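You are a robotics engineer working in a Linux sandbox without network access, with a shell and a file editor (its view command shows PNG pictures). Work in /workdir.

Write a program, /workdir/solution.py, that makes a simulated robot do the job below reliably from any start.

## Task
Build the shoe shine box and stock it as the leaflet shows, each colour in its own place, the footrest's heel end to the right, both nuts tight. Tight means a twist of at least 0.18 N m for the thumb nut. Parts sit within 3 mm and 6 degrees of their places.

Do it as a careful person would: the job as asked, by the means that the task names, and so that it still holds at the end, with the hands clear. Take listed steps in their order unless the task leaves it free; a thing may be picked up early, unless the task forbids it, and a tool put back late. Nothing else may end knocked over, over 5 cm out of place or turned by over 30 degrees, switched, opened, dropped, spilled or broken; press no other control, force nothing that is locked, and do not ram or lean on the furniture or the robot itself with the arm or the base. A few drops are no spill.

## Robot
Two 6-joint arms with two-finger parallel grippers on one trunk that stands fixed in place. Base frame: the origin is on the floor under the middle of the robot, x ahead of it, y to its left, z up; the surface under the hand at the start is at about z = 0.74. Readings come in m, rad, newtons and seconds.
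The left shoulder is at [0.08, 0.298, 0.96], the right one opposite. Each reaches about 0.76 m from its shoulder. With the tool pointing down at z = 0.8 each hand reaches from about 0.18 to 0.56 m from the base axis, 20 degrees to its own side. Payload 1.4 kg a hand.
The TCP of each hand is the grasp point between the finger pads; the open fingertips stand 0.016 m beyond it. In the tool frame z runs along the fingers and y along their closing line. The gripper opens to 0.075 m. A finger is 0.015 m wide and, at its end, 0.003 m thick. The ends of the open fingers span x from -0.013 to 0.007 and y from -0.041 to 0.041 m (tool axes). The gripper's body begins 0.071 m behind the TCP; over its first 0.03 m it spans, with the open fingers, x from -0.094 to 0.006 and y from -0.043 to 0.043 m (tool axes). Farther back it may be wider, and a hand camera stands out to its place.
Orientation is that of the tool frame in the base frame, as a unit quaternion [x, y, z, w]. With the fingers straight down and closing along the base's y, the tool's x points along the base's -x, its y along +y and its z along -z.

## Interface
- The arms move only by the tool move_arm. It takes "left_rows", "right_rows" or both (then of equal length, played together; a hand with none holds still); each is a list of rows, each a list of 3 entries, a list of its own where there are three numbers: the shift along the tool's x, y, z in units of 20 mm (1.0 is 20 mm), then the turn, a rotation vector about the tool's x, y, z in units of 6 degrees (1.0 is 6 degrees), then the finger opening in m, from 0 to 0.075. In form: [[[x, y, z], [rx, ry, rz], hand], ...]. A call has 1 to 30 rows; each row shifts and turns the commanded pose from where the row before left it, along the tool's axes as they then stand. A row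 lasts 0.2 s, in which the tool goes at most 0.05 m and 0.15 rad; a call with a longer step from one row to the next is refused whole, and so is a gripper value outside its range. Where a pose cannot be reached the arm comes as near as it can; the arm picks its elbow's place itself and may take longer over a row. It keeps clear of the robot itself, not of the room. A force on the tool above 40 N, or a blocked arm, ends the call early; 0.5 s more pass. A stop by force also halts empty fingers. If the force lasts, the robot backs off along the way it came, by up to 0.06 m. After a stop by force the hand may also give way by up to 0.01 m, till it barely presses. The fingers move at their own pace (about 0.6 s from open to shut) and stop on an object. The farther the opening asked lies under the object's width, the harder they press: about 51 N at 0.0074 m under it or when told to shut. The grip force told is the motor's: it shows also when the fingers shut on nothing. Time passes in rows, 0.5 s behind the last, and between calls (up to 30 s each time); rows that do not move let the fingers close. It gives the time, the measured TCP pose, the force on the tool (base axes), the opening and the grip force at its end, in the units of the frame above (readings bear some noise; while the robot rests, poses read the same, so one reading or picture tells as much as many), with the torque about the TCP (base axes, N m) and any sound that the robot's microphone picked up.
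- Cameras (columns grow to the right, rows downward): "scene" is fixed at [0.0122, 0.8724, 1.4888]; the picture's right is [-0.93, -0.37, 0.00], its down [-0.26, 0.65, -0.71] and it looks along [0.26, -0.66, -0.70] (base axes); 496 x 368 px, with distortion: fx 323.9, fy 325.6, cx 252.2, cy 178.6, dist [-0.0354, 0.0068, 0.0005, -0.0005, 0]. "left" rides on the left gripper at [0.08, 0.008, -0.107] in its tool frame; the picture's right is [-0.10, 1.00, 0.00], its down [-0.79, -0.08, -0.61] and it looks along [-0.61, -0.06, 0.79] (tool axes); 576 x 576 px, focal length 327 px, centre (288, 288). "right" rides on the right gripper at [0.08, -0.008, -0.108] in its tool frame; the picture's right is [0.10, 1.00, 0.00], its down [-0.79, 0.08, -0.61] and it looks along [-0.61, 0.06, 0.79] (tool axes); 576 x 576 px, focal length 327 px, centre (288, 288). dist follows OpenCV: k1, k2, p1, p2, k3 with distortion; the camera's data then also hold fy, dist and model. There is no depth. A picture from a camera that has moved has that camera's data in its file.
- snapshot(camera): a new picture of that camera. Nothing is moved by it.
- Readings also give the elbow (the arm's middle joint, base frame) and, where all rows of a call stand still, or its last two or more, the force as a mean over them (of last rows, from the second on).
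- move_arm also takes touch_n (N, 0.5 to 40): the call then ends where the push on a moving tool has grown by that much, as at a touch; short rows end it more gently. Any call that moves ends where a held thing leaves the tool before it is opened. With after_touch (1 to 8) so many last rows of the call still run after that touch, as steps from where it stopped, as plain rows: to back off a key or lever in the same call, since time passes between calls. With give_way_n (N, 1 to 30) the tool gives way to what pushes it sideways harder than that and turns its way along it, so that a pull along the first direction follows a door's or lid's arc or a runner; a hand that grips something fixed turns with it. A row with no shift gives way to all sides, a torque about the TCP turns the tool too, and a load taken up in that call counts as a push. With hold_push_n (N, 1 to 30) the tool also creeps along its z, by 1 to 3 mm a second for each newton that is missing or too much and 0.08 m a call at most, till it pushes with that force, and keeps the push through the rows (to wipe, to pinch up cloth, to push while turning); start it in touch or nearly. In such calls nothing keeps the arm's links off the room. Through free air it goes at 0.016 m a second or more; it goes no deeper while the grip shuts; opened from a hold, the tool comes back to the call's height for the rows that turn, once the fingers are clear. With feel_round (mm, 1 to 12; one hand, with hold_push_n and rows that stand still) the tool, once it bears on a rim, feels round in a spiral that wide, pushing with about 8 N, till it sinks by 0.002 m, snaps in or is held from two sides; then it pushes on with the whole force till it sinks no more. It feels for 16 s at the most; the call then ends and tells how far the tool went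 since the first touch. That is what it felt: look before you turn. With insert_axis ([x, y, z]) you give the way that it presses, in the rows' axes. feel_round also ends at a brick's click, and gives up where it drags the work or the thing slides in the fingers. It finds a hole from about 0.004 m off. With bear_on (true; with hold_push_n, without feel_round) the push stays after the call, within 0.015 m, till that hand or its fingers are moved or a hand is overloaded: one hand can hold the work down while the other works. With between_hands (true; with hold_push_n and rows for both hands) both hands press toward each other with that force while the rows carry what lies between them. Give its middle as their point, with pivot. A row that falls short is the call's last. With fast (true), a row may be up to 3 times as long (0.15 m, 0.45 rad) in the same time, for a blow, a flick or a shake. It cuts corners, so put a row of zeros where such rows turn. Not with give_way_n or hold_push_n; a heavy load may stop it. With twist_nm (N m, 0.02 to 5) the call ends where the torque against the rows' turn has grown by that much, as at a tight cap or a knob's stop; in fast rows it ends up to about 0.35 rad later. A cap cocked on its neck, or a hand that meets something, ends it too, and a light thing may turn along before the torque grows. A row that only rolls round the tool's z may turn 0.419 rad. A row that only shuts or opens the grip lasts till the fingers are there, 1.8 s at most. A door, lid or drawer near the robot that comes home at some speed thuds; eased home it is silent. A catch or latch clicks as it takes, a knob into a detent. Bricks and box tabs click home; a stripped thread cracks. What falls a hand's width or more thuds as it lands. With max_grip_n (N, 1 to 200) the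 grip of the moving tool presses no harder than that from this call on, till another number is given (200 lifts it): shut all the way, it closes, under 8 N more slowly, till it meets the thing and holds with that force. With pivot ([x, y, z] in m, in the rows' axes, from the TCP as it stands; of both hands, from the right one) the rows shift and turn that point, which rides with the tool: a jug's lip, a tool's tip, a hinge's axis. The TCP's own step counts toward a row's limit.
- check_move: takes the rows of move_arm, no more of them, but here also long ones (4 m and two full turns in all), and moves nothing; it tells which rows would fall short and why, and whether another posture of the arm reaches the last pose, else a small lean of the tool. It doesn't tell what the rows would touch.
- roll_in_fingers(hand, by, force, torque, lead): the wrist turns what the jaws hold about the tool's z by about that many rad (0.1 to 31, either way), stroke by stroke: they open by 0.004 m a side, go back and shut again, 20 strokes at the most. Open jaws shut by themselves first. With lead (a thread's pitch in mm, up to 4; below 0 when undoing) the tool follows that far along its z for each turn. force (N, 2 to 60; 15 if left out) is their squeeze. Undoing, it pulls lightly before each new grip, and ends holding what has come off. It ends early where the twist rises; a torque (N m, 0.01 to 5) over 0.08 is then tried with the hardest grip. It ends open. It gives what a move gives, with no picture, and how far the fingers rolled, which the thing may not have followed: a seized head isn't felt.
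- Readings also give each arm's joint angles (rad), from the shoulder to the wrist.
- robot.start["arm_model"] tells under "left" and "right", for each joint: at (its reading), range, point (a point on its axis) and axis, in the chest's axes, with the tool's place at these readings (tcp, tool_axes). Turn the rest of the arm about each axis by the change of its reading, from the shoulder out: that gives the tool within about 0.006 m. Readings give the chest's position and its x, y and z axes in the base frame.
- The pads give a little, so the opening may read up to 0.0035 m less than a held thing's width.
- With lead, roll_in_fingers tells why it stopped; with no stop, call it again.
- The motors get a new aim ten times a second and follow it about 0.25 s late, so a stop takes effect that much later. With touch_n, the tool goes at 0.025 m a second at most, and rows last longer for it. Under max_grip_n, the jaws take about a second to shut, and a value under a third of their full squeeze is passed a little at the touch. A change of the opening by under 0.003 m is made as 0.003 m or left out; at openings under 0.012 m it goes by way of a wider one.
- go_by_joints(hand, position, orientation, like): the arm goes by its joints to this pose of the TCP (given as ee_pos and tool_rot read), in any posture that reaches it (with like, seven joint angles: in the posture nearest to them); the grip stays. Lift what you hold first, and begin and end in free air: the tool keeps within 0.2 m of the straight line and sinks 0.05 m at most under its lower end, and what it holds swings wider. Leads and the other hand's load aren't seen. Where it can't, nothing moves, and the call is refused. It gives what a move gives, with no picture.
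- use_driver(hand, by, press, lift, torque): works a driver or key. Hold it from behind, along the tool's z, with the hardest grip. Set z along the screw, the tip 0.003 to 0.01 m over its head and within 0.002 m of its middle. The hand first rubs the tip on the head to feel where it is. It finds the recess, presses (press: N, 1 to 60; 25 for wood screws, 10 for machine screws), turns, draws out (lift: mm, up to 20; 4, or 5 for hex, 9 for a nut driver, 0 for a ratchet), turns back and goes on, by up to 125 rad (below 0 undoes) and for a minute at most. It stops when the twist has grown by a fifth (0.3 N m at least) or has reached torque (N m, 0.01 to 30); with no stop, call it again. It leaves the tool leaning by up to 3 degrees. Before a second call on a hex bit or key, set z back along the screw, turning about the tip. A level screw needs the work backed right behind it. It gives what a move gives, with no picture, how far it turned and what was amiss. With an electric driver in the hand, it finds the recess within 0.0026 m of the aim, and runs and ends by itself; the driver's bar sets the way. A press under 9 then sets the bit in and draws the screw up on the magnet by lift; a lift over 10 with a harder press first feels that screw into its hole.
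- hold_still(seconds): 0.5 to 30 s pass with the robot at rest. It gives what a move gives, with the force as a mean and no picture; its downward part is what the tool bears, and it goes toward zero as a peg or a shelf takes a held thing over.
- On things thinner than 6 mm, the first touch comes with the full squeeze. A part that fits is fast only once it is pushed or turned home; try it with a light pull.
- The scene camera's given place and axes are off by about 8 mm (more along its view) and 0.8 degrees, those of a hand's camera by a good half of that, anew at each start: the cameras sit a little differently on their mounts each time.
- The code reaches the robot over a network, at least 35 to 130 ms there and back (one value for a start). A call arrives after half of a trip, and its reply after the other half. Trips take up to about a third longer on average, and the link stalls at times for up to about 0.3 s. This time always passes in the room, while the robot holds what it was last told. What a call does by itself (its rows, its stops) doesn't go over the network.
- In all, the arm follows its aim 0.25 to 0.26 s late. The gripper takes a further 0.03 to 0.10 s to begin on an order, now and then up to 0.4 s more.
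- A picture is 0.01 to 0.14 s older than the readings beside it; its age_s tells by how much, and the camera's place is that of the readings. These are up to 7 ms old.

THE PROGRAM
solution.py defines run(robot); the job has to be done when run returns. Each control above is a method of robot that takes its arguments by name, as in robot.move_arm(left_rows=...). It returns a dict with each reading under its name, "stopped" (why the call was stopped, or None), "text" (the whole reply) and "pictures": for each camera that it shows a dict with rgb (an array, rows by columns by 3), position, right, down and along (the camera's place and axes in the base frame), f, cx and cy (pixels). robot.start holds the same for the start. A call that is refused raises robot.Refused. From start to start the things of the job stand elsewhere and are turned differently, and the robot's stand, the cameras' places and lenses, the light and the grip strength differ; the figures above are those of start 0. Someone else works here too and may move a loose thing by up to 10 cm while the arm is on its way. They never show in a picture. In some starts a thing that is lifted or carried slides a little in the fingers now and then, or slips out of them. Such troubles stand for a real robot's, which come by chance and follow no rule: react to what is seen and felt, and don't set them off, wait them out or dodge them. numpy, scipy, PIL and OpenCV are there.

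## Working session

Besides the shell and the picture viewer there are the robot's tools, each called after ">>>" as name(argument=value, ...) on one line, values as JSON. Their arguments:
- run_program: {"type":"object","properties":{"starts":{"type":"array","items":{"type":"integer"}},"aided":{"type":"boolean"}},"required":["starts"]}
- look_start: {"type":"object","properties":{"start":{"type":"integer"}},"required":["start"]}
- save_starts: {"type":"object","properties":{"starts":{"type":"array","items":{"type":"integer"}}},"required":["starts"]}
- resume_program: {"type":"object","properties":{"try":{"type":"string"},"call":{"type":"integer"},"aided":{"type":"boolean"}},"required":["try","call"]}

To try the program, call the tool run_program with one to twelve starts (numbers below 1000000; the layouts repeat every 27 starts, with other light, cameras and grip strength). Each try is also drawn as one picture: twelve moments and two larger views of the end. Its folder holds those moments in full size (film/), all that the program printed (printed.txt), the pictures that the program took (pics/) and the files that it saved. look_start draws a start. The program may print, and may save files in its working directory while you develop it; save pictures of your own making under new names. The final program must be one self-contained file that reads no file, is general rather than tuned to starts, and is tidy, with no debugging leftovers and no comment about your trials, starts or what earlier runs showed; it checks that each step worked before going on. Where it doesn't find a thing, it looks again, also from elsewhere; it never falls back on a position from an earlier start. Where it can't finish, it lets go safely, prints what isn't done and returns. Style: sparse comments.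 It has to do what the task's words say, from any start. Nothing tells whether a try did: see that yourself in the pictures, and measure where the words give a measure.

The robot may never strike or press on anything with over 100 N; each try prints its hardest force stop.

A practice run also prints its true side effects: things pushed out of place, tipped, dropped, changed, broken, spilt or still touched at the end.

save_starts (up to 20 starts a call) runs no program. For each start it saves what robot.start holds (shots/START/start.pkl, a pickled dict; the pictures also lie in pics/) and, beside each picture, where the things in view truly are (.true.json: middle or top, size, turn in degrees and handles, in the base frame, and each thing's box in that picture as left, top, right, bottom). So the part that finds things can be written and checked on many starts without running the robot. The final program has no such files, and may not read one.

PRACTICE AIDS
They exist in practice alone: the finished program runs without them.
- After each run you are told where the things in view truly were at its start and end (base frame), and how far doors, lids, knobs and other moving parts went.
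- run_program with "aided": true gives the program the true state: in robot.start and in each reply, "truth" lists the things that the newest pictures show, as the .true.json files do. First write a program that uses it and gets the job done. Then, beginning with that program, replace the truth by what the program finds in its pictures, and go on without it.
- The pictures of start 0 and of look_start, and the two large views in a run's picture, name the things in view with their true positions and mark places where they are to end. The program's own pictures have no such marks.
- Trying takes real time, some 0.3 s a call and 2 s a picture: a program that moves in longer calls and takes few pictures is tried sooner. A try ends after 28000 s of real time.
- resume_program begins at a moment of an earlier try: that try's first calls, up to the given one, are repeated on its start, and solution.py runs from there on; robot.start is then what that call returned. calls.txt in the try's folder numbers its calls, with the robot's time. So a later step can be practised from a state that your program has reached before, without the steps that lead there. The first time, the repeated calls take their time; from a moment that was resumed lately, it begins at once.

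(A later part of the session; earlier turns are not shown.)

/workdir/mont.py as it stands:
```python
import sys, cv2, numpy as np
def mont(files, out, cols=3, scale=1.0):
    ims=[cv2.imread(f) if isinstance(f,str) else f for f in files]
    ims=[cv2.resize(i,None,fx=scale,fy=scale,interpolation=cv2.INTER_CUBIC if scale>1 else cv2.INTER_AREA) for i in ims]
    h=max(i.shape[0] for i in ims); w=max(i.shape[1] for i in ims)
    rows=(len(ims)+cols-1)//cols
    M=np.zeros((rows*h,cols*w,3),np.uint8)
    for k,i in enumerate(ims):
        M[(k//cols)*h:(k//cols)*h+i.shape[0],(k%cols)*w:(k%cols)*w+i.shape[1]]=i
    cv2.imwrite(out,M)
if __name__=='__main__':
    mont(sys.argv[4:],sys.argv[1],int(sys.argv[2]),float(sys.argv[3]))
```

```bash
cd /workdir; cat src/g_plan.py
```

```text
# ---------------------------------------------------------------- planning

PICK_GAP, FREE_GAP = 0.012, 0.006
Leg = namedtuple('Leg', 'merit arm grasp width skew twin spot taker', defaults=(None, None, (0, 0), np.eye(4), None, None))

# By how many degrees of lean and yaw the jaws may miss being square; shutting them squares the part.
SKEWS = {kind: tuple(itertools.product((0, -12, 12), (0, -18, 18))) for kind in ('carton', 'flask', 'brush')}
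SKEWS['any'] = (0, 0), (-5, 0), (5, 0)


class Trouble(Exception):
    """A step failed, and may be tried again."""


class Lost(Exception):
    """The job cannot go on."""


def least_gap(points, radii, bodies, cap=0.03):
    """For each row of balls, its distance from the table and the (shape, pose) bodies, up to the cap."""
    gaps = np.minimum(points[..., 2] - TABLE - radii, cap)
    radii = np.broadcast_to(radii, gaps.shape)
    lo, hi = points.min((0, 1)) - cap - radii.max(), points.max((0, 1)) + cap + radii.max()
    for shape, pose in bodies:
        middle, half = apply(pose, shape.middle), (shape.hi - shape.lo) / 2
        if np.all(np.abs(middle - (lo + hi) / 2) < (hi - lo) / 2 + np.abs(pose[:3, :3]) @ half):
            local = (points - middle) @ pose[:3, :3]
            out = np.maximum(np.abs(local) - half, 0)
            outer = np.sqrt((out * out).sum(-1))
            near = outer - radii < gaps
            if near.any():
                d = shape.distance(local[near] + shape.middle)
                gaps[near] = np.minimum(gaps[near], np.where(d > 0, np.maximum(d, outer[near]), d) - radii[near])
    return gaps.min(1)


def skewed(tools, lean, yaw):
    if not lean and not yaw:
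        return tools
    pads, tools = tools[..., :3, 3] + PAD * tools[..., :3, 2], np.array(tools)
    heading = about(2, np.arctan2(tools[..., 1, 1], tools[..., 0, 1]))
    tools[..., :3, :3] = about(2, yaw * DEG) @ heading @ about(1, lean * DEG) @ np.swapaxes(heading, -1, -2) @ tools[..., :3, :3]
    tools[..., :3, 3] = pads - PAD * tools[..., :3, 2]
    return tools


def opening_for(width, gap, skew):
    return min(width + gap + 0.0007 * math.hypot(*skew), OPEN)


@cache
def lookout_grid():
    """Joint angles from which a hand's camera overlooks the table."""
    poses = np.array([frame(R=turn(EZ * swing * DEG)) @ tool_down(out, 0, z, yaw, pitch)
                      for swing in range(-65, 61, 12) for out in (0.17, 0.23, 0.29, 0.35, 0.41, 0.47) for z in (0.0, 0.07)
                      for yaw in range(-100, 101, 25) for pitch in (0, 12, 24, 36)])
    angles, room = solve_chain(poses)
    return angles[room > 0.1]


@cache
def make_zone(radius_mm, height_mm):
    s = Shape(None)
    s.rod(0, 0, 0, height_mm, radius_mm, ends=(0, 0), weight=0)
    return s.done()


@cache
def make_unseen():
    """Where things may stand before they have been found."""
    s = Shape(None)
    s.block(100, 1000, -900, 900, 740, 895, edges=False)
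    s.block(640, 1000, -500, 500, 740, 1010, edges=False)
    return s.done()


class Planner(World):
    surveyed, rng = False, np.random.default_rng(0)

    def obstacles(self, arm, *but):
        things = [(t.shape, t.pose) for t in self.known(arm.held, *but)]
        unseen = [] if self.surveyed else [(make_unseen(), np.eye(4))]
        return things + unseen + [(make_trunk(), np.eye(4))] + self.other(arm).bodies()

    def clearance(self, arm, angles, bodies, gap=None):
        """How far the arm, with what it holds, keeps from the bodies at each row of joint angles."""
        T, joints, _ = chain(angles)
        balls = hand_balls(round((arm.gap if gap is None else gap) / MM))
        if arm.held:
            skin = apply(arm.held.local, arm.held.shape.skin[:160])
            balls = np.vstack([balls, np.c_[skin, np.full(len(skin), 2 * MM)]])
        links = [joints[:, 2] + k * (joints[:, 3] - joints[:, 2]) for k in np.linspace(0, 1, 6)]
        points = np.concatenate([carried(T, balls[:, :3]), np.stack(links, 1)], 1)
        return least_gap(apply(arm.stand, points), np.r_[balls[:, 3], [0.045] * len(links)], bodies)

    def lifted(self, arm, angles, height):
        """Joint angles that hold the hand higher, tipped outward where it must be."""
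        T, axis = raised(arm.tool_at(angles), height), chain(angles)[2][1]
        options, room = arm.solve(np.array([nudged(T, np.r_[0, 0, 0, -axis * tip * DEG]) for tip in range(0, 50, 4)]))
        return np.clip(options[np.argmax(np.minimum(room, 0.04))], LIMIT[0] + 0.02, LIMIT[1] - 0.02)

    def route(self, arm, goal, wary=(), margin=0.022):
        """Corners of a free way to the goal's joint angles."""
        start, bodies, rng = arm.angles, self.obstacles(arm) + list(wary), np.random.default_rng(0)
        ends = self.clearance(arm, np.array([start, goal]), bodies)

        def shortfall(vias):
            path = between([start] + vias + [goal])
            way = np.r_[0, np.cumsum(np.linalg.norm(np.diff(chain(path)[0][:, :3, 3], axis=0), axis=1))]
            need = np.minimum(margin, np.minimum(ends[0] + 0.15 * way, ends[1] + 0.15 * (way[-1] - way)) - 0.002)
            return (need - self.clearance(arm, path, bodies)).max()

        def candidates():
            yield []
            lifts = sorted(itertools.product((0, 0.025, 0.05, 0.09, 0.14), repeat=2), key=sum)[1:]
            for a, b in lifts:
                yield [self.lifted(arm, angles, h) for angles, h in ((start, a), (goal, b)) if h]
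            for _ in range(120):
                a, b = (self.lifted(arm, angles, rng.uniform(0, 0.15)) for angles in (start, goal))
                middle = np.clip((a + b) / 2 + rng.normal(size=6) * (0.3, 0.25, 0.2, 0.15, 0.1, 0.4), LIMIT[0] + 0.05, LIMIT[1] - 0.05)
                yield [a, self.lifted(arm, middle, rng.uniform(0, 0.08)), b]

        best = margin - 0.007, None
        for vias in candidates():
            best = min(best, (shortfall(vias), vias), key=lambda b: b[0])
            if best[0] <= 0:
                break
        if best[1] is None and wary:
            return self.route(arm, goal)
        if best[1] is None:
            raise Trouble(f'no free way for the {arm.name} arm')
        return np.array(best[1] + [goal])

    def lookout(self, arm, points, views, near):
        """Joint angles from which the points are best seen in a way that the views do not yet show."""
        angles = lookout_grid()
        tools = arm.tool_at(angles)
        cameras = tools @ arm.lens
        rays = points - cameras[:, None, :3, 3]
        x, far = rays @ cameras[:, :3, :3], np.linalg.norm(rays, axis=2)
        u, v = (x[..., k] / np.maximum(x[..., 2], 0.01) for k in (0, 1))
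        worth = ((np.abs(u) < 0.8) & (v > -0.8) & (v < np.where(np.abs(u) < 0.17, 0.25, -0.17))) / np.maximum(far, near) ** 1.5
        novelty = np.ones_like(worth)
        for view in views:
            angle = np.arccos(np.clip((rays * unit(points - view.eye)).sum(2) / far, -1, 1))
            novelty *= 1 - view.sees(points, view.robot(), 15) * np.clip(0.95 - angle, 0.3, 1)
        merit = (worth * novelty).mean(1) * (1 - 0.04 * np.abs(angles - arm.angles).sum(1))
        merit[(tools[:, 0, 3] > 0.5) | (tools[:, 1, 3] * arm.side < 0.0)] = 0
        order = np.argsort(-merit)[:60]
        return angles[order[np.argmax(np.minimum(self.clearance(arm, angles[order], self.obstacles(arm)), 0.025))]]

    def hand_fit(self, arm, part, grips, pose, gap, skews=((0, 0),)):
        """For each of the grips, how well it suits the part at this pose (below zero: not at all), and with which skew and twin."""
        square = pose @ part.twins[:, None] @ grips.grasps
        tools = np.array([skewed(square, *skew) for skew in skews])
        room = np.minimum(arm.solve(tools)[1], arm.solve(raised(tools, 0.03))[1] + 0.03)
        merit = np.where((room > (0.02 if part.holder else 0.05)) & (np.abs(square[..., 2, 1]) < 0.7), 0.3 + np.minimum(room, 0.3), -1.0)
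        bodies = [(t.shape, t.pose) for t in self.known(part)] + [(make_trunk(), np.eye(4))] + [(part.shape, pose)] * (len(grips.widths) > 1)
        for k, (lean, yaw) in enumerate(skews):
            for width in np.unique(grips.widths):
                balls = hand_balls(round(opening_for(width, gap, (lean, yaw)) / MM))
                for height, worth in ((0, 70), (0.01, 20), (0.035, 20)):
                    ok = (merit[k] > 0) & (grips.widths == width)
                    if ok.any():
                        free = least_gap(carried(raised(tools[k][ok], height), balls[:, :3]), balls[:, 3] * 1.06, bodies, 0.006)
                        merit[k][ok] = np.where(free > (-0.0015 if part.holder else 0.0009), merit[k][ok] + free * worth, -1)
            merit[k] *= 1 - 0.015 * math.hypot(lean, yaw)
        merit = merit.reshape(-1, len(grips.widths))
        return (merit.max(0), *np.divmod(merit.argmax(0), part.folds))

    def free_spots(self, part):
        """Poses in which the part can stand clear of everything else."""
        gaps, skin = self.floor_plan(part), part.shape.skin
        yaws = np.arange(0, 2 * math.pi / part.folds - 0.01, math.pi / 6)
        poses = np.array([flat(x, y, 0, yaw) for x in np.arange(0.24, 0.64, 0.02) for y in np.arange(-0.5, 0.51, 0.02) for yaw in yaws])
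        poses = poses[gaps(carried(poses, skin[:60])).min(1) > 0.014]
        poses[:, 2, 3] = [self.ground(xy) for xy in poses[:, :2, 3]]
        return poses

    def plan(self, part, end, stops, direct=True):
        """The next leg of the part's way: to the end, to a spot where it is taken anew, or into the other hand."""
        holder, skews = part.holder, SKEWS.get(part.kind, SKEWS['any']) if part.folds != ROUND else ((0, 0),)
        grips = Grips(inv(part.local)[None], np.array([holder.gap]), np.zeros(1)) if holder else part.usual if part.upright else part.spare
        if holder:
            picks = {arm: (np.array([1.0 if arm is holder else -1.0]), [0], [0]) for arm in self.arms}
        else:
            picks = {arm: self.hand_fit(arm, part, grips, part.pose, PICK_GAP, skews) for arm in self.arms}
        ends = {arm: self.hand_fit(arm, part, part.usual, end, FREE_GAP)[0] - part.usual.costs for arm in self.arms}
        able = [arm for arm in self.arms if picks[arm][0].max() > 0]

        def first_leg(pose, spot):
            legs = [Leg(-9, None)]
            for arm in able:
                (pick, skew, here), (place, _, there) = picks[arm], self.hand_fit(arm, part, grips, pose, FREE_GAP)
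                merit = np.where(np.minimum(pick, place) > 0, pick + place - grips.costs, -9)
                k = merit.argmax()
                twin = part.twins[here[k]]
                legs.append(Leg(merit[k], arm, twin @ grips.grasps[k], grips.widths[k], skews[skew[k]], part.twins[there[k]] @ inv(twin), spot))
            return max(legs, key=lambda leg: leg.merit)

        def second_leg(spot):
            fits = [(self.hand_fit(arm, part, part.usual, spot, PICK_GAP)[0], ends[arm]) for arm in self.arms]
            return max(np.where((pick > 0) & (place + part.usual.costs > 0), pick + place, -9).max() for pick, place in fits)

        def reached(arm, poses, grasps):
            return (arm.solve(poses[:, None, None] @ part.twins[::part.folds // 6 or 1, None] @ grasps)[1] > 0.1).any(1)

        leg = first_leg(end, None) if direct else Leg(-9, None)
        best = leg.merit + 0.5, leg
        if leg.merit > (0 if holder else 1.1):
            return leg
        spots = self.free_spots(part)
        first = second = np.full(len(spots), 9.0)
        for arm in able:
            ok = picks[arm][0] > 0
            first = np.minimum(first, np.where(reached(arm, spots, grips.grasps[ok]), grips.costs[ok], 9).min(1))
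        for arm in self.arms:
            ok = ends[arm] + part.usual.costs > 0
            second = np.minimum(second, np.where(reached(arm, spots, part.usual.grasps[ok]), part.usual.costs[ok], 9).min(1, initial=9))
        crowd = np.maximum(0.06 - self.floor_plan(part)(spots[:, :3, 3]), 0)
        detour = sum(np.linalg.norm(spots[:, :2, 3] - T[:2, 3], axis=1) for T in (part.pose, end))
        order = np.argsort(0.5 * first + second + 6 * crowd + detour + self.rng.uniform(0, 0.25, len(spots)))
        for k, spot in enumerate(list(stops) + list(spots[order[:24]])):
            leg = first_leg(spot, spot)
            if leg.merit > -9:
                merit = min(leg.merit + 1.5, second_leg(spot)) + 0.3 * (leg.merit - 1.5) + 0.6 * (k < len(stops))
                best = max(best, (max(merit, -8), leg), key=lambda option: option[0])
        if best[0] <= -8:
            legs = [self.handover(arm, part, grips, picks[arm], skews, ends[self.other(arm)]) for arm in able]
            best = max([best] + [(leg.merit, leg) for leg in legs], key=lambda option: option[0])
        return best[1]

    def handover(self, giver, part, grips, picks, skews, ends):
        """The best leg that holds the part out in the air for the other hand."""
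        taker, (pick, skew, here), back = self.other(giver), picks, frame(-0.04 * EZ)
        angles = self.rng.uniform(LIMIT[0] + 0.15, LIMIT[1] - 0.15, (150000, 6))
        tools = giver.tool_at(angles)
        ok = (np.abs(tools[:, :3, 3] - (0.38, 0, 0.97)) < (0.13, 0.16, 0.08)).all(1) & (tools[:, 2, 2] < 0.3)
        angles, tools, options = angles[ok][:1200], tools[ok][:1200], []
        gives, takes = (np.argsort(-merit - self.rng.uniform(0, 0.4, len(merit))) for merit in (pick - grips.costs, ends + 0.1 * -part.usual.costs))
        for k in [k for k in gives if pick[k] > 0][:14]:
            grasp, hand = part.twins[here[k]] @ grips.grasps[k], make_hand(round(grips.widths[k] / MM) + 8)
            for j, twin in itertools.product(takes[:16], part.twins[::part.folds // 8 or 1]):
                D, balls = inv(grasp) @ twin @ part.usual.grasps[j], hand_balls(round((part.usual.widths[j] + PICK_GAP) / MM))
                points = carried(raised(np.array([D, D @ back, inv(back) @ D]), 2), balls[:, :3])
                free = least_gap(points, balls[:, 3], [(shape, flat(0, 0, 2)) for shape in (hand, make_stalk())], 0.015).min()
                if free > 0.003:
                    room = np.minimum(np.minimum(taker.solve(tools @ D)[1], taker.solve(tools @ D @ back)[1]), giver.solve(tools @ back)[1])
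                    for i in np.argsort(-room)[:3]:
                        if room[i] > 0.1:
                            merit = pick[k] - grips.costs[k] + 0.5 * ends[j] + 60 * free + 2 * min(room[i], 0.3)
                            options.append((merit, k, grasp, i, D, part.usual.widths[j]))
        fixed = [(t.shape, t.pose) for t in self.known(part)] + [(make_trunk(), np.eye(4))]
        for merit, k, grasp, i, D, width in sorted(options, key=lambda option: -option[0])[:150]:
            pose, theirs = tools[i] @ inv(grasp), taker.solve(np.array([tools[i] @ D, tools[i] @ D @ back]))[0]
            if min(self.clearance(giver, angles[i:i + 1], fixed)[0], self.clearance(taker, theirs, fixed).min(),
                   self.clearance(taker, theirs, giver.bodies(angles[i])[2:]).min(),
                   least_gap(apply(pose, part.shape.skin)[None], np.zeros(1), fixed)[0]) > 0.025:
                return Leg(merit, giver, grasp, grips.widths[k], skews[skew[k]], spot=pose, taker=Leg(merit, taker, grasp @ D, width))
        return Leg(-9, None)

    def box_berth(self):
        """The pose, facing the robot, in which both arms reach the box best."""
        gaps, rim = self.floor_plan(self.box, *self.parts), self.box.shape.skin
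        poses = self.aisle @ np.array([flat(x, y, 0, yaw * DEG) for x in np.arange(-0.1, 0.1, 0.005)
                                       for y in np.arange(-0.04, 0.041, 0.01) for yaw in range(-114, -65, 4)])
        poses = np.concatenate([poses, [self.box.pose]])
        cost = 60 * np.maximum(0.016 - gaps(carried(poses, rim)).min(1), 0) + np.abs(wrap(
            np.arctan2(poses[:, 1, 0], poses[:, 0, 0]) + math.pi / 2)) ** 2
        for arm in self.arms:
            own, far, front = np.moveaxis(carried(poses, np.array([(-0.153, 0, 0), (0.14, -0.03, 0), (0.12, -0.063, 0)]) * (arm.side, 1, 1)), 1, 0)
            own, far = (np.linalg.norm((p - arm.stand[:3, 3])[:, :2], axis=1) for p in (own, far))
            cost += 150 * np.maximum(own - 0.4, 0) ** 2 + 10 * np.maximum(far - 0.5, 0) ** 2 + 100 * np.maximum(0.32 - front[:, 0], 0) ** 2
        cost[-1] -= 0.2
        return poses[cost.argmin()]

    def box_path(self, goal, gaps):
        """Poses through which the box slides to the goal, and how far they keep from other things."""
        rng, rim = np.random.default_rng(0), self.box.shape.skin[:200]
        a = np.r_[self.box.pose[:2, 3], yaw_of(self.box.pose)]
        b = np.r_[goal[:2, 3], a[2] + wrap(yaw_of(goal) - a[2])]
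        best = -np.inf, None, None
        for trial in range(400):
            spot = apply(self.aisle, rng.normal(size=3) * (0.03, 0.02, 0))[:2]
            vias = [np.r_[spot, a[2] + k * (b[2] - a[2])] for k in np.sort(rng.choice([0, 0.1, 0.25, 0.75, 0.9, 1], trial % 3, False))]
            way = between(np.array([a] + vias + [b]) * (1, 1, 0.16), 0.008)
            poses = np.tile(flat(0, 0, TABLE), (len(way), 1, 1))
            poses[:, :2, 3], poses[:, :3, :3] = way[:, :2], about(2, way[:, 2] / 0.16)
            free = gaps(carried(poses, rim)).min(1)
            least = (free + np.maximum(0.015 - free[0] - 0.002 * np.arange(len(free)), 0)).min()
            merit = min(least, 0.016) + 0.1 * np.minimum(free, 0.03).mean() - 0.0001 * len(way)
            best = max(best, (merit, poses, least), key=lambda row: row[0])
        return best[1:]

    def box_grip(self, path):
        """The arm and grasp that take the box farthest along the path, and how far."""
        options, (grasps, widths, costs) = [], self.box.usual
        for arm in self.arms:
            fit = self.hand_fit(arm, self.box, self.box.usual, path[0], PICK_GAP)[0] - costs
            room = arm.solve(path[:, None] @ grasps)[1]
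            lasts = np.cumprod(room > 0.08, axis=0).sum(0)
            options += [(lasts[k] / len(path) + 0.2 * fit[k], arm, k, lasts[k]) for k in np.flatnonzero((fit > 0) & (lasts > 1))]
        best = 0, None, None, 0
        for merit, arm, k, lasts in sorted(options, key=lambda o: -o[0])[:40]:
            if merit > best[0]:
                angles = arm.solve(path[:lasts] @ grasps[k])[0]
                bodies = [(t.shape, t.pose) for t in self.known(self.box)] + [(make_trunk(), np.eye(4))]
                free = np.cumprod(self.clearance(arm, angles, bodies, widths[k]) > 0.008).sum()
                best = max(best, (merit - (lasts - free) / len(path), arm, k, free), key=lambda o: o[0])
        if best[3] < 2:
            raise Trouble('the box cannot be reached')
        return best[1:]
```

```bash
cd /workdir; cat src/f_world.py
```

```text
# ---------------------------------------------------------------- what stands where

def spread(across, up, tilt, yaw):
    """A pose covariance from spreads in mm and degrees."""
    return np.diag([across * MM, across * MM, up * MM, tilt * DEG, tilt * DEG, yaw * DEG]) ** 2


MAP = 400, 250
ROUND, TILTS = 24, (-28, -14, -7, 0, 7, 14, 21, 28, 35, 42, 49, 56, 62, 67)
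COLOURS = {('brush', 'black'): 'black', ('brush', 'brown'): 'chestnut', ('brush', 'natural'): 'beech',
           ('carton', 'blue'): 'blue', ('carton', 'green'): 'green',
           ('jar', 'black'): 'black', ('jar', 'brown'): 'mocha', ('jar', 'oxblood'): 'oxblood', ('jar', 'neutral'): 'cream',
           ('dauber', 'black'): 'black', ('dauber', 'natural'): 'beech'}


def along(yaw, width, places, heights, y=0):
    """Grasps (x, y, z, yaw, width, cost) along a line of a part, the best first; in mm and degrees."""
    return [(x, y, z, yaw, width, 0.1 * (i + j) + 0.002 * width) for i, x in enumerate(places) for j, z in enumerate(heights)]


def both_ways(holds):
    return holds + [(-x, -y, z, yaw + 180, width, cost) for x, y, z, yaw, width, cost in holds]


# For each kind: its shape, its turns of symmetry, the squeeze that it bears and its grasps.
KINDS = {'box': (make_box, 1, 200, both_ways(along(0, 66, (0, 50, -50, 100, -100), (29,), -62.5)
                                             + along(0, 9, (0, 75, -75, 100, -100), (29,), 92.5)
                                             + along(90, 9, (58,), (29,), 135.5) + along(90, 9, (58,), (29,), -135.5))),
         'footrest': (make_footrest, 1, 200, both_ways(along(0, 50, (0, -30, 30, -60, 60), (3, 7)))),
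         'flask': (make_flask, 2, 30, along(0, 48, (0, -12, -27), (42, 48, 54))),
         'brush': (make_brush, 2, 200, along(0, 48, (0, -12, -25), (40.5, 42.5))),
         'carton': (make_carton, 2, 10, along(0, 48, (0, -12, -27), (42, 48, 54))),
         'jar': (make_jar, ROUND, 200, along(0, 40, (0,), (32, 37, 41))),
         'upright': (make_upright, 2, 200, along(90, 16, (0,), (80, 92, 102)) + along(0, 50, (0,), (80, 92, 102))),
         'nut': (make_nut, ROUND, 200, along(0, 25, (0,), (9.5, 11))),
         'long divider': (lambda: make_divider(134.5, (-44.5, 44.5), True), 2, 200, along(0, 5, (0, -20, -70), (15, 21))),
         'short divider': (lambda: make_divider(61.5, (0,), False), 2, 200, along(0, 5, (15, -28, -34), (16, 23))),
         'dauber': (make_dauber, ROUND, 200, along(0, 24, (0,), (62, 65)))}

# Where a part that has fallen over can be pinched from any side: x, z, the axis across, the width, and the fingertips' depth.
PINCHES = {'footrest': [(x, 6, 1, 50, 5) for x in (-100, -40, 40, 100)] + [(x, 6, 2, 12, 9) for x in (-142, 40, 142)],
           'flask': [(x, z, 1, 48, 7) for x in (-22, 22) for z in (15, 45)] + [(x, 31.7, 2, 63.5, -6) for x in (-27, 27)],
           'brush': [(x, 37, 1, 48, 7) for x in (-22, 0, 22)] + [(x, 24, 2, 48, -6) for x in (-22, 22)],
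           'carton': [(x, z, 1, 48, 7) for x in (-22, 22) for z in (15, 45)] + [(x, 32, 2, 64, -6) for x in (-22, 22)],
           'jar': [(0, z, 1, 40, 7) for z in (9, 23, 37)],
           'upright': [(0, z, k, width, 6) for z in (42, 70, 98) for k, width in ((0, 16), (1, 50))],
           'nut': [(0, 6, 1, 25, 5)],
           'long divider': [(x, 15.2, k, width, depth) for x in (-90, -20, 20, 90) for k, width, depth in ((1, 5, 7), (2, 30.5, 1.2))],
           'short divider': [(x, 15.2, k, width, depth) for x in (-45, -22, 22, 45) for k, width, depth in ((1, 5, 7), (2, 30.5, 1.2))],
           'dauber': [(0, 62, 1, 24, 7)] + [(0, z, 1, 12, 4) for z in (15, 35)]}
Grips = namedtuple('Grips', 'grasps widths costs')
TIP = 15.4 * MM


class Part(Thing):
    def __init__(self, kind, colour=None):
        make, self.folds, self.squeeze, holds = KINDS[kind]
        super().__init__(f'{colour} {kind}' if colour else kind, make(), COLOURS.get((kind, colour)))
        self.kind, self.seat, self.last = kind, None, None
        self.twins = np.array([flat(0, 0, 0, 2 * math.pi * k / self.folds) for k in range(self.folds)])
        rows = [(flat(0, 0, z * MM, yaw * DEG) @ tool_down(x * MM, y * MM, 0, 0, tilt) @ frame(-PAD * EZ), width * MM,
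                 cost + 0.5 * (tilt / 40) ** 2 + 0.003 * abs(tilt))
                for x, y, z, yaw, width, cost in holds for tilt in TILTS]
        self.usual = Grips(*map(np.array, zip(*rows)))
        for x, z, k, width, depth in PINCHES.get(kind, ()):
            for side, angle in itertools.product((1, -1)[:1 + (self.folds != ROUND)], range(0, 360, 15)):
                across = np.eye(3)[k] * side
                ahead = turn(across * angle * DEG) @ np.eye(3)[k - 1]
                rows.append((frame((x * MM, 0, z * MM), np.c_[cross(across, ahead), across, ahead]) @ frame((depth * MM - TIP) * EZ), width * MM, 0.8))
        self.spare = Grips(*map(np.array, zip(*rows)))

    @property
    def upright(self):
        return self.pose[2, 2] > 0.97

    @property
    def holder(self):
        return self.parent if isinstance(self.parent, Arm) else None

    def doubt(self, across, up, tilt, yaw):
        return spread(across, up, tilt, 0 if self.folds == ROUND and self.local is not None and self.upright else yaw)


def cell_of(points):
    return tuple(np.clip(np.rint((points[..., k] + at) / 0.004), 0, n - 1).astype(np.int32) for k, at, n in zip((1, 0), (0.8, 0), MAP))


def make_kit():
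    return ([Part('footrest'), Part('flask')] + [Part(*key) for key in COLOURS if key[0] != 'dauber']
            + [Part(kind) for kind in ('upright', 'nut') * 2 + ('long divider',) + ('short divider',) * 2]
            + [Part('dauber', colour) for colour in ('natural', 'black')])


class World:
    """The robot, the things around it and what the pictures tell of them."""

    CELL = 0.005

    def __init__(self, robot):
        self.robot = robot
        self.left, self.right = self.arms = [Arm(name, self) for name in ('left', 'right')]
        self.box, self.leaflet = Part('box'), Thing('leaflet', make_leaflet())
        self.trays = [Thing('parts tray', make_tray(123, PARTS_HOLDERS)), Thing('stock tray', make_tray(138.3, STOCK_HOLDERS))]
        self.parts = make_kit()
        self.things = [self.box, self.leaflet] + self.trays + self.parts
        self.belief = Belief(self.arms, self.things + [arm.hand for arm in self.arms])

    def call(self, control, **arguments):
        reply = getattr(self.robot, control)(**arguments)
        for arm in self.arms:
            arm.read(reply)
        return reply

    def other(self, arm):
        return self.right if arm is self.left else self.left

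    def known(self, *but):
        return [t for t in self.things if t.local is not None and t not in but]

    def put(self, thing, pose, covariance, parent=None):
        thing.parent, thing.local = parent, inv(parent.pose) @ pose if parent else pose
        R = np.kron(np.eye(2), parent.pose[:3, :3] if parent else np.eye(3))
        self.belief.reset(thing.span, R.T @ covariance @ R)

    def loosen(self, thing, covariance):
        R = np.kron(np.eye(2), thing.parent.pose[:3, :3] if thing.parent else np.eye(3))
        self.belief.widen(thing.span, R.T @ covariance @ R)

    def picture(self, arm):
        picture = self.robot.snapshot(camera=arm.name)['pictures'][arm.name]
        arm.q = arm.sharpened(arm.q, arm.mount[:3, 3], picture['position'], 0.4)
        self.belief.shake(arm)
        return View(arm, picture, [(shape, pose, -6 * MM) for shape, pose in self.other(arm).bodies()])

    def screens(self, thing):
        bodies = [(t.shape, t.pose, 0.25 * MM) for t in self.known(thing)]
        return lambda view: bodies + view.robot(thing is not view.arm.hand)

    def match(self, view, thing, slack=0):
        view.refresh()
        A, S = self.belief.relative(view, thing)
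        return A, Match([view], thing.shape, thing.pose, S + slack, self.screens(thing))

    def track(self, view, thing, least=0.55, slack=None):
        """Fit a thing in a picture and learn from it; None where too little of it is in view."""
        A, match = self.match(view, thing)
        if match.count < min(25, 0.15 * thing.shape.edges[:, 13].sum()):
            return None
        if slack is not None and (match.quality < least + 0.2 or match.surprise > 16):
            wider = self.match(view, thing, slack)[1]
            if wider.quality > max(least + 0.05, match.quality + 0.03 - 0.003 * match.surprise):
                self.loosen(thing, slack)
                match = wider
        log('track', view.arm.name, thing.name, f'q {match.quality:.2f} n {match.count:.0f} s {match.surprise:.0f}', match.nudge * 1e3)
        if match.quality < least or match.surprise > 45:
            return False
        keep = np.eye(6)
        if thing in self.parts:
            # The size of a small thing in the picture tells little of its distance.
            ray = np.r_[apply(thing.pose, thing.shape.middle) - view.eye, 0, 0, 0]
            ray *= norm(ray) / view.f / thing.shape.reach * (2 if thing.holder else 1)
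            keep -= np.outer(match.H @ ray, ray) / (1 + ray @ match.H @ ray)
        self.belief.absorb(A, keep @ match.H, keep @ match.g)
        view.refresh()
        return True

    def touch(self, thing, base, point):
        """Learn that the thing's underside rests on this point of the base."""
        point, size, H = apply(base.pose, point), len(self.belief.P), np.diag([0, 0, 1 / 0.0003, 0, 0, 0]) ** 2
        self.belief.absorb(thing.sway(point, size) - base.sway(point, size), H, H[2] * apply(inv(thing.pose), point)[2])

    def refit(self, view, thing, starts, S):
        """Move the thing to where it fits best near one of the starts, if that is clearly better than where it is."""
        stay = self.match(view, thing)[1]
        if stay.quality > 0.85:
            return False
        best = max((Match([view], thing.shape, T, S, self.screens(thing)) for T in starts), key=lambda m: m.quality * m.count / (m.count + 8))
        moved = best.quality > max(0.5, stay.quality + 0.12) and best.count > 0.4 * stay.count
        if moved:
            log('REFIT', thing.name, f'q {stay.quality:.2f} -> {best.quality:.2f}', offset(best.pose, thing.pose) * 1e3)
            self.put(thing, best.pose, S * 0.2, thing.parent)
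        return moved

    def ground(self, xy):
        on_tray = [np.all(np.abs(apply(inv(t.pose), (*xy, TABLE))[:2]) < t.shape.hi[:2]) for t in self.trays if t.local is not None]
        return TRAY if any(on_tray) else TABLE

    def relief(self, *but):
        """The height of what stands on the table, cell by cell."""
        top = np.full(MAP, TABLE, np.float32)
        for hull in sorted((apply(t.pose, h) for t in self.known(*but) if not isinstance(t.parent, Arm) for h in t.shape.hulls),
                           key=lambda h: h[:, 2].max()):
            cv2.fillConvexPoly(top, cv2.convexHull(np.stack(cell_of(hull)[::-1], 1)), float(hull[:, 2].max()))
        return top

    def floor_plan(self, *but):
        """A function that tells how far points of the table top are from its front edge and from all that stands on it."""
        free = (self.relief(*but) < TRAY + 0.003).astype(np.uint8)
        front = apply(self.aisle, [(x, y, 0) for x in (-0.19, -2) for y in (-2, 2)])
        cv2.fillConvexPoly(free, cv2.convexHull(np.rint((front[:, :2] + (0, 0.8)) / 0.004).astype(np.int32)), 0)
        gaps = cv2.distanceTransform(free, cv2.DIST_L2, 5) * 0.004
        return lambda points: gaps[cell_of(points)]

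    def layers(self, thing, views, corner, size):
        """A function that gives, for each level, how much the views agree on the thing's colours in each cell."""
        evidence = [v.evidence(thing, self.known(thing, *self.trays)) for v in views]

        @cache
        def layer(level):
            total = sum(v.on_plane(e, shifted(corner, level * 0.004 * EZ), self.CELL, size) for v, e in zip(views, evidence))
            return np.pad(np.exp((total[..., 0] - 0.06 * len(views)) / (total[..., 1] + 0.05 * len(views))) - 0.2, 50)
        return layer

    def tumbles(self, part, views, around, reach, most):
        """Like guesses, for a part that may lie any way up on whatever stands around a point."""
        rng, top, n = np.random.default_rng(len(views)), self.relief(part), int((2.5 * reach + part.shape.reach) / self.CELL)
        corner = flat(*(around[:2] - n * self.CELL), TABLE)
        layer = self.layers(part, views, corner, (2 * n, 2 * n))
        volume = np.array([layer(k) for k in range(55)])
        skin, inside, halo = (p - part.shape.middle for p in (part.shape.skin[:70], part.shape.probes[0], part.shape.halo))

        def mean(points):
            i, j, k = np.moveaxis(np.rint((points - corner[:3, 3]) / (self.CELL, self.CELL, 0.004)).astype(int) + (50, 50, 0), -1, 0)
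            return (volume[np.clip(k, 0, 54), np.clip(j, 0, 2 * n + 99), np.clip(i, 0, 2 * n + 99)] * (k >= 0)).mean(1)

        count = 20000
        faces = np.array([about(0, a * math.pi / 2) for a in (0, 0, 1, 2, 3)] + [about(1, a * math.pi / 2) for a in (1, 3)])
        rest, lean = faces[rng.integers(7, size=count)], rng.normal(size=(count, 3)) * rng.choice([0, 0, 0.15, 0.45], (count, 1))
        lean[:, 2] = rng.uniform(-math.pi, math.pi, count)
        xy = around[:2] + rng.normal(size=(count, 2)) * reach * rng.choice([0.4, 1], (count, 1))
        for step in (0.012, 0.008, 0.005, 0.003, 0):
            T = np.tile(np.eye(4), (len(xy), 1, 1))
            T[:, :2, 3], T[:, :3, :3] = xy, about(2, lean[:, 2]) @ about(1, lean[:, 1]) @ about(0, lean[:, 0]) @ rest
            points = carried(T, skin)
            T[:, 2, 3] = (top[cell_of(points)] - points[..., 2]).max(1)
            points = carried(T, inside)
            scores = mean(points) - 0.6 * mean(carried(T, halo)) - 0.04 * np.linalg.norm(xy - around[:2], axis=1) / reach
            scores -= 0.03 * np.minimum(np.abs(lean[:, :2]).sum(1) / 0.1, 1)
            marks = np.c_[points.mean(1), points.std(1), 0.015 * T[:, 2, 2]]
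            order, kept = np.argsort(-scores)[:3000], []
            while len(order) and len(kept) < (150 if step else most):
                kept.append(order[0])
                order = order[np.linalg.norm(marks[order] - marks[order[0]], axis=1) > 0.009]
            if step:
                k = np.repeat(kept, 40)
                noise = rng.normal(size=(len(k), 5)) * step * (np.arange(len(k)) % 40 > 0)[:, None]
                noise[:, 2:4] *= rng.random((len(k), 1)) < 0.5
                xy, lean, rest = xy[k] + noise[:, :2], lean[k] + noise[:, 2:] / part.shape.reach, rest[k]
        return [(float(scores[k]), T[k] @ frame(-part.shape.middle)) for k in kept]

    def guesses(self, thing, views, rests, yaws, window, most):
        """Poses at which the pictures have the thing's colours, the likeliest first."""
        origin, x0, x1, y0, y1 = window
        corner = flat(*apply(origin, (x0, y0, 0))[:2], 0, yaw_of(origin))
        size = int((x1 - x0) / self.CELL), int((y1 - y0) / self.CELL)
        layer = self.layers(thing, views, corner, size)

        def mean(points):
            cells = np.rint(points / (self.CELL, self.CELL, 0.004)).astype(int) + (50, 50, 0)
            return sum(layer(k)[j:j + size[1], i:i + size[0]] for i, j, k in cells) / len(cells)

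        inside, beside = thing.shape.probes
        poses = [flat(0, 0, 0, yaw) @ rest for rest in rests for yaw in yaws]
        scores = np.array([mean(apply(T, inside)) - 0.8 * mean(apply(T, beside)) for T in poses])
        middles = np.array([apply(T, thing.shape.middle) for T in poses])
        corners = np.array([apply(T, inside) for T in poses]) - middles[:, None]
        found = []
        while len(found) < most and scores.max() > 0.06:
            k, j, i = np.unravel_index(scores.argmax(), scores.shape)
            found.append((float(scores[k, j, i]), corner @ shifted(poses[k], (i * self.CELL, j * self.CELL, 0))))
            apart = [np.linalg.norm(corners - corners[k] * (s, s, 1), axis=2).max(1) for s in (1, -1)[:1 + (thing.folds > 1)]]
            for n in np.flatnonzero(np.min(apart, 0) < 0.5 * thing.shape.reach):
                u, v = np.rint((middles[k, :2] - middles[n, :2]) / self.CELL).astype(int) + (i, j)
                cv2.circle(scores[n], (int(u), int(v)), int(2 + thing.shape.reach / 0.025), 0, -1)
        return found

    def tint(self, thing, pose, views, paint=None):
        """From 0 to 1, how well the thing's surface would have its colours at this pose."""
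        screens = self.screens(thing)
        found = [v.likeness(paint or thing.paint_of(p))[pixels] for v in views
                 for p, pixels in v.patches(thing.shape, pose, screens(v)) if not paint or p == 'own']
        found = np.concatenate(found + [np.zeros(3)])
        return float(found.mean())

    def best_views(self, thing, pose, views, most):
        screens, points = self.screens(thing), apply(pose, thing.shape.probes[0])
        worth = [v.sees(points, screens(v)).mean() ** 2 / norm(v.eye - pose[:3, 3]) for v in views]
        return [views[k] for k in np.argsort(worth)[::-1][:most] if worth[k] > 0.2]

    def collides(self, thing, pose):
        points = apply(pose, thing.shape.skin)
        return any((t.shape.distance(apply(inv(t.pose), points)) < -2.5 * MM).mean() > 0.08 for t in self.known(thing))

    def find(self, part, views, window, around=None, reach=0.0):
        """Search the pictures for a part that stands in the window or lies around a point; tells whether it was found."""
        part.parent = part.local = None
        size, turns = norm(part.shape.hi[:2]), part.folds != ROUND
        steps = 2 * int(math.pi * size / part.folds / 0.008) + 2 if turns else 1
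        rest = flat(0, 0, TRAY + (0.008 if part.kind == 'footrest' else 0.001))
        standing = self.guesses(part, views, [rest], np.arange(steps) * 2 * math.pi / part.folds / steps, window, 9)
        searches = [(standing, spread(4, 2.5, 1.2, turns * min(14, 0.4 / size)))]
        if reach:
            searches.append((self.tumbles(part, views, around, reach, 16), spread(4, 3, *[min(9, 0.3 / part.shape.reach)] * 2)))
        best = 0.3, None
        for leads, S in searches:
            bar = -1
            for score, pose in leads:
                if score < bar:
                    break
                near, M = self.best_views(part, pose, views, 4), moved_to(pose[:3, 3], apply(pose, part.shape.middle))
                match = Match(near, part.shape, pose, M @ S @ M.T, self.screens(part))
                if match.count < 15 or self.collides(part, match.pose):
                    continue
                tint = self.tint(part, match.pose, near)
                merit = match.quality * tint ** 0.75 * (0.8 + 0.4 * score) * match.count / (match.count + 10)
                log('find', part.name, f'{score:.2f} q {match.quality:.2f} n {match.count:.0f} tint {tint:.2f} m {merit:.2f}', match.pose[:3, 3] * 1e3, match.pose[:3, 2], yaw_of(match.pose) / DEG)
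                if merit > best[0] + 0.02 * (leads is not standing):
                    best, bar = (merit, match.pose), score * (merit + 0.15) * (leads is standing)
        if best[1] is not None:
            self.put(part, best[1], spread(1.5, 1, 1, 2 * (turns or best[1][2, 2] < 0.97)))
        return best[1] is not None

    def revisit(self, views, things):
        """Learn from earlier pictures, those that are surest of their place first."""
        now, left = [(arm.q, arm.slack) for arm in self.arms], list(views)

        def recall(view):
            view.arm.q, view.arm.slack = view.q, view.slack
            self.belief.shake(view.arm)
            view.refresh()
            seen = view.sees(apply(self.box.pose, self.box.shape.skin), view.robot()).mean()
            return seen / math.sqrt(np.trace(self.belief.relative(view, self.box)[1][:3, :3]))

        while left:
            view = max(left, key=recall)
            left.remove(view)
            recall(view)
            view.fitted = any([self.track(view, thing, 0.5) for thing in things(view)])
        for arm, (q, slack) in zip(self.arms, now):
            arm.q, arm.slack = q, slack
            self.belief.shake(arm)

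    def find_box(self, views):
        best = 70, self.box.local
        leads = [(score, pose, view) for view in views for score, pose in
                 self.guesses(self.box, [view], [flat(0, 0, TABLE)], np.arange(30) * 6 * DEG, (np.eye(4), 0.2, 0.8, -0.4, 0.4), 1)]
        for _, pose, view in sorted(leads, key=lambda lead: -lead[0]):
            for yaw in (0, math.pi):
                self.box.local = pose @ flat(0, 0, 0, yaw)
                match = Match([view], self.box.shape, self.box.pose, spread(12, 14, 3, 5), self.screens(self.box))
                merit = match.count * (match.quality - 0.6)
                log('box', view.arm.name, f'q {match.quality:.2f} n {match.count:.0f}', match.pose[:3, 3] * 1e3, yaw_of(match.pose) / DEG)
                if merit > best[0]:
                    best = merit, flat(*match.pose[:2, 3], TABLE, yaw_of(match.pose))
            if best[0] > 170:
                break
        self.box.local = best[1]
        if best[0] > 70:
            self.put(self.box, best[1], spread(25, 0, 0, 5))
        return best[0] > 70

    def find_fixtures(self, views):
        """Find the trays and the leaflet, and calibrate the arms on them and on the box."""
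        self.revisit(views, lambda v: [v.arm.hand, self.box])
        y = self.box.pose[1, 3]
        for tray, side in zip(self.trays, (1, -1)):
            window = (np.eye(4), 0.15, 0.75, *sorted((y + side * 0.15, y + side * 0.55)))
            trials = []
            for _, pose in self.guesses(tray, views, [flat(0, 0, TABLE)], np.arange(-30, 31, 3) * DEG, window, 3):
                trials.append(Match(self.best_views(tray, pose, views, 3), tray.shape, pose, spread(9, 1, 0.2, 2), self.screens(tray)))
                log('tray', f'q {trials[-1].quality:.2f} n {trials[-1].count:.0f}', trials[-1].pose[:3, 3] * 1e3, yaw_of(trials[-1].pose) / DEG)
            best = max(trials, key=lambda m: m.quality, default=None)
            if best is None or best.quality < 0.3:
                return False
            self.put(tray, flat(*best.pose[:2, 3], TABLE, yaw_of(best.pose)), spread(5, 0.3, 0, 1))
        for arm in self.arms:
            self.belief.reset(arm.span, np.diag(0.4 * arm.SPREAD) ** 2)
        self.put(self.box, self.box.pose, spread(6, 0, 0, 1))
        self.revisit(views, lambda v: [v.arm.hand, self.box] + self.trays)
        behind = self.aisle @ flat(0.225, 0, 0)
        match = Match(self.best_views(self.box, self.box.pose, views, 6), self.leaflet.shape, behind, spread(25, 1, 0.5, 4),
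                      self.screens(self.leaflet))
        log('leaflet', f'q {match.quality:.2f} n {match.count:.0f}', (inv(self.aisle) @ match.pose)[:3, 3] * 1e3, match.nudge[3:] / DEG)
        self.put(self.leaflet, match.pose if match.quality > 0.4 else behind, spread(3, 1, 0.5, 1))
        return True

    @property
    def aisle(self):
        """The middle of the free strip between the trays, with x along it."""
        ends = [apply(t.pose, (0, -side * t.shape.hi[1], 0)) for t, side in zip(self.trays, (1, -1))]
        return flat(*np.mean(ends, 0)[:2], TABLE, np.mean([yaw_of(t.pose) for t in self.trays]))

    def tell_colours(self, kind, views):
        """Give each found part of a kind the colour that suits the whole set best."""
        parts = [p for p in self.parts if p.kind == kind and p.local is not None and p.parent is None]
        labels = [(p.name, p.colour) for p in parts]
        fit = np.log([[0.02 + self.tint(p, p.pose, views, colour) for _, colour in labels] for p in parts])
        log('colours', kind, np.exp(fit).round(2).tolist())
        for part, k in zip(parts, max(itertools.permutations(range(len(parts))), key=lambda o: fit[np.arange(len(o)), o].sum())):
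            part.name, part.colour = labels[k]
```

```bash
cd /workdir; cat src/b_parts.py | sed -n 100,233p; cat dev/head.py; cat dev/off.py
```

```text
def make_footrest():
    s = Shape('walnut', 4.0)
    s.block(-168, 168, -25, 25, 0, 12)
    s.step = 2.0
    for x in (-153.3, 153.3):
        s.ring(x, 0, 12, 4)
    s.paint, s.step = 'black', 4.0
    arc = np.linspace(-90, 90, 11) * DEG
    heel = [(60.5, -21)] + [(105 + 20.3 * math.cos(a), 21 * math.sin(a)) for a in arc] + [(60.5, 21)]
    half = [(19.9, 13), (17.7, 17.9), (13, 20.2), (-70.3, 24), (-120, 13), (-123.9, 10.7), (-125.3, 6.5)]
    for pad, z in ((heel, 25.7), (half + [(x, -y) for x, y in half[::-1]], 19.8)):
        s.path(pad + pad[:1], z)
        s.path(pad + pad[:1], 12, 0.5)
        s.solid([(x, y, h) for x, y in pad for h in (12, z)])
    return s.done()


def make_nut():
    s = Shape('brass', 2.0)
    s.rod(0, 0, 0.4, 11.6, 12.85, ends=(0, 0), weight=0.5)
    for z, face, weight in ((0, -1, 0.4), (12, 1, 1)):
        s.ring(0, 0, z, 12.55, face, weight=weight)
        s.ring(0, 0, z, 3.1, face)
    return s.done()


def make_jar():
    s = Shape(None)
    s.rod(0, 0, 0, 31, 19.8, 0.5, ends=(0.6, 0))
    s.paint = 'own'
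    s.rod(0, 0, 31.1, 46, 19.9, 1.2, ends=(0.3, 1))
    return s.done()


def make_dauber():
    s = Shape(None, 2.5)
    s.rod(0, 0, 0, 24, 6, ends=(1, 0))
    s.paint = 'own'
    s.rod(0, 0, 24, 56, 6, ends=(0, 0))
    s.rod(0, 0, 56, 64, 12.1, 0.7, ends=(1, 0))
    s.paint = 'tuft'
    s.rod(0, 0, 64, 78, 11.2, 2, ends=(0, 0.2), weight=0.3)
    return s.done()


def make_brush():
    s = Shape('own')
    s.block(-39, 39, -24, 24, 26, 48, 3.5)
    s.paint = None
    s.block(-35, 35, -20, 20, 0, 27, weight=0.15)
    return s.done()


def make_carton():
    s = Shape('own')
    s.block(-39, 39, -24, 24, 0, 64)
    return s.done()


def make_flask():
    s = Shape('white')
    s.block(-39, 39, -24, 24, 0, 63.5, 4)
    s.paint = 'teal'
    s.rod(0, 0, 63.5, 83, 14.2, 1.5, ends=(0.7, 1))
    return s.done()


# ---------------------------------------------------------------- the robot's body

# Sections of a finger: z, x of its back edge, y of its inner face and of its outer face.
FINGER = ((15.4, -4.9, -0.5, 2.7), (6, -14.1, 0.05, 4.55), (-6, -24.9, 0.7, 6.4), (-20, -37.5, 1.5, 10.9),
          (-35, -50.4, 2.3, 17.3), (-48, -70.4, 3.0, 22.7), (-57, -93, 3.5, 24.5), (-67, -93, 3.7, 24.5))
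FINGER_FRONT, PAD = 5.8, 8 * MM


def finger_rings(gap, side):
    return [np.array([(x, side * (gap * 500 + y), z) for x, y in
                      ((FINGER_FRONT, inner), (FINGER_FRONT, outer), (back, outer), (back, inner))])
            for z, back, inner, outer in FINGER]


@cache
def make_hand(gap_mm):
    s = Shape(None)
    for side in (1, -1):
        rings = finger_rings(gap_mm * MM, side)
        for i, j in ((0, 2), (2, 4), (4, 5), (5, 7)):
            s.solid(np.vstack(rings[i:j + 1]))
        for a, b in zip(rings[:4], rings[1:5]):
            s.line(a[1], b[1])
            s.line(a[3], b[3])
        s.line(rings[0][0], rings[0][1], weight=2)
    s.block(-94, 6, -43, 43, -95, -64, edges=False)
    s.rod(-44, 0, -215, -95, 32, ends=(0, 0), weight=0)
    return s.done()


@cache
def hand_balls(gap_mm):
    """Balls (x, y, z, radius) that cover a hand with its camera; the fingers' come first."""
    balls, sections = [], np.array(FINGER[::-1])
    for z in (13.8, 10, 5.5, 0, -6, -13, -21, -31, -43, -57):
        back, inner, outer = (np.interp(z, sections[:, 0], sections[:, k]) for k in (1, 2, 3))
        r = (outer - inner) / 2
        for x in np.linspace(back + r, FINGER_FRONT - r, 1 + math.ceil((FINGER_FRONT - back - 2 * r) / (2 + 1.5 * r))):
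            balls += [(x, side * (gap_mm / 2 + inner + r), z, r) for side in (1, -1)]
    balls += [(x, y, -80, 16) for x in (-81, -62, -44, -26, -7) for y in (-29, -10, 10, 29)]
    balls += [(-44, 0, z, r) for z, r in ((-115, 34), (-145, 36), (-175, 44))]
    balls += [(x, 0, -115, 12) for x in (0, 20, 40, 60)] + [(86, y, -116, 19) for y in (-7, 7)]
    return np.array(balls) * MM


@cache
def make_stalk():
    s = Shape(None)
    s.block(-20, 80, -12, 12, -122, -108, edges=False)
    s.block(73, 99, -21, 21, -130, -102, edges=False)
    return s.done()


@cache
def make_link(length_mm, radius_mm):
    s = Shape(None)
    s.rod(0, 0, -radius_mm, length_mm + radius_mm, radius_mm, ends=(0, 0), weight=0)
    return s.done()


@cache
def make_trunk():
    s = Shape(None)
    s.block(-100, 182, -375, 375, 800, 895, edges=False)
    for y in (-300, 300):
        s.rod(60, y, 880, 1000, 62, ends=(0, 0), weight=0)
    return s.done()


import pickle, time, os, sys
np.set_printoptions(precision=1, suppress=True, linewidth=200)
LOG = open('log.txt', 'w'); T0 = time.time(); CALLS = [0, 0.0]
def log(*a):
    print(f'[{CALLS[0]}]', *[(f'{x:.1f}' if isinstance(x, float) else (np.round(x, 1) if isinstance(x, np.ndarray) else x)) for x in a], file=LOG, flush=True)
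class Spy:
    def __init__(s, robot): s.r = robot; s.start = robot.start; s.Refused = robot.Refused; s.truth = robot.start.get('truth'); s.last = None
    def __getattr__(s, name):
        f = getattr(s.r, name)
        def g(**k):
            CALLS[0] += 1
            out = f(**k)
            if out.get('truth'): s.truth = out['truth']
            if name != 'snapshot':
                s.last = out
                extra = [l for l in out['text'].split('\n') if l and not re.match(r'(clock|left_|right_|chest|truth|\w+ joints allow)', l)]
                if extra: log('  said', name, ' | '.join(extra)[:330])
            return out
        return g
class Pk(pickle.Pickler):
    def persistent_id(s, o):
        if isinstance(o, Spy): return 'robot'
        if isinstance(o, type) and globals().get(o.__name__) is o and o.__module__ == Spy.__module__: return o.__name__
def save(name, obj):
    with open(name + '.pk', 'wb') as f: Pk(f).dump((CALLS[0], obj))
    log('saved', name, f'{time.time() - T0:.0f}s cpu {time.process_time():.0f}s')
def restore(path, robot):
    u = pickle.Unpickler(open(path, 'rb'))
    class U(pickle.Unpickler):
        def persistent_load(s, k): return robot if k == 'robot' else globals()[k]
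    CALLS[0], obj = U(open(path, 'rb')).load()
    return obj
def _lean(s):
    return {k: v for k, v in s.__dict__.items() if k not in ('light', 'edge_distance', 'cells', 'open_air')}
def _fat(s, d):
    s.__dict__.update(d); s.light = cv2.GaussianBlur(LINEAR[s.rgb], (0, 0), 0.7)
View.__getstate__, View.__setstate__ = _lean, _fat
import sys,pickle,glob,time,os
sys.path.insert(0,'/workdir')
for _f in sorted(glob.glob('/workdir/src/[a-y]_*.py')): exec(compile(open(_f).read(),_f,'exec'))
np.set_printoptions(precision=2,suppress=True,linewidth=200)
from mont import mont
def load(f): return pickle.load(open(f,'rb'))
def paint(view,bodies,scale=1,box=None,others=(),gamma=1):
    im=view.rgb[:,:,::-1]
    if gamma!=1: im=(255*(im/255.)**gamma).astype(np.uint8)
    im=cv2.resize(im,None,fx=scale,fy=scale,interpolation=cv2.INTER_CUBIC)
    for sh,T in bodies:
        o=Outline(view,sh,T,list(others)+[(s,P,.25*MM) for s,P in bodies if P is not T])
        if o.count:
            for p in o.uv: cv2.circle(im,tuple(((p+.5)*scale*16-8).astype(int).tolist()),8 if scale<2 else 12,(0,255,0),-1,cv2.LINE_AA,4)
    if box: x0,y0,x1,y1=box;im=im[::-1,::-1][int(y0*scale):int(y1*scale),int(x0*scale):int(x1*scale)][::-1,::-1]
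    return np.ascontiguousarray(im[::-1,::-1])
VERBOSE=True
def log(*a):
    if VERBOSE: print(*[(f'{x:.1f}' if isinstance(x,float) else (np.round(x,1) if isinstance(x,np.ndarray) else x)) for x in a])
class Fake:
    def __init__(s,start): s.start=start;s.next=None
    def snapshot(s,camera): return s.next
class _U(pickle.Unpickler):
    def persistent_load(s,k): return None if k=='robot' else globals()[k]
def _fat(s,d): s.__dict__.update(d);s.light=cv2.GaussianBlur(LINEAR[s.rgb],(0,0),.7)
View.__setstate__=_fat
def restore(path): return _U(open(path,'rb')).load()[1]
def last(n,name): return sorted(glob.glob(f'/workdir/runs/*_start{n}/{name}'))[-1]
import json
def pic(run,call):
    d=sorted(glob.glob('/workdir/runs/'+run+'*'))[-1];fs=sorted((f for f in glob.glob(d+'/pics/*.png') if 'scene' not in f),key=lambda f:int(f.split('/')[-1].split('_')[0]))
    calls=[int(l.split()[0]) for l in open(d+'/calls.txt') if 'snapshot' in l]
    f=fs[len(fs)-len(calls)+calls.index(call)]
    j=json.load(open(f[:-4]+'.json')); j['rgb']=cv2.imread(f)[:,:,::-1].copy(); j['name']=f.split('_')[-1][:-4]
    return j
def view_at(job,run,call):
    """Rebuilds the View of a snapshot call, setting the arm's joints from the camera's pose."""
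    j=pic(run,call); arm=job.left if j['name']=='left' else job.right
    arm.q=solve_chain(inv(arm.foot)@camera_of(j)@inv(arm.mount))[0]
    job.robot=Fake(None); job.robot.next={'pictures':{arm.name:j}}
    return job.picture(arm)
def snaps(run):
    d=sorted(glob.glob('/workdir/runs/'+run+'*'))[-1]
    return [int(l.split()[0]) for l in open(d+'/calls.txt') if 'snapshot' in l]
```

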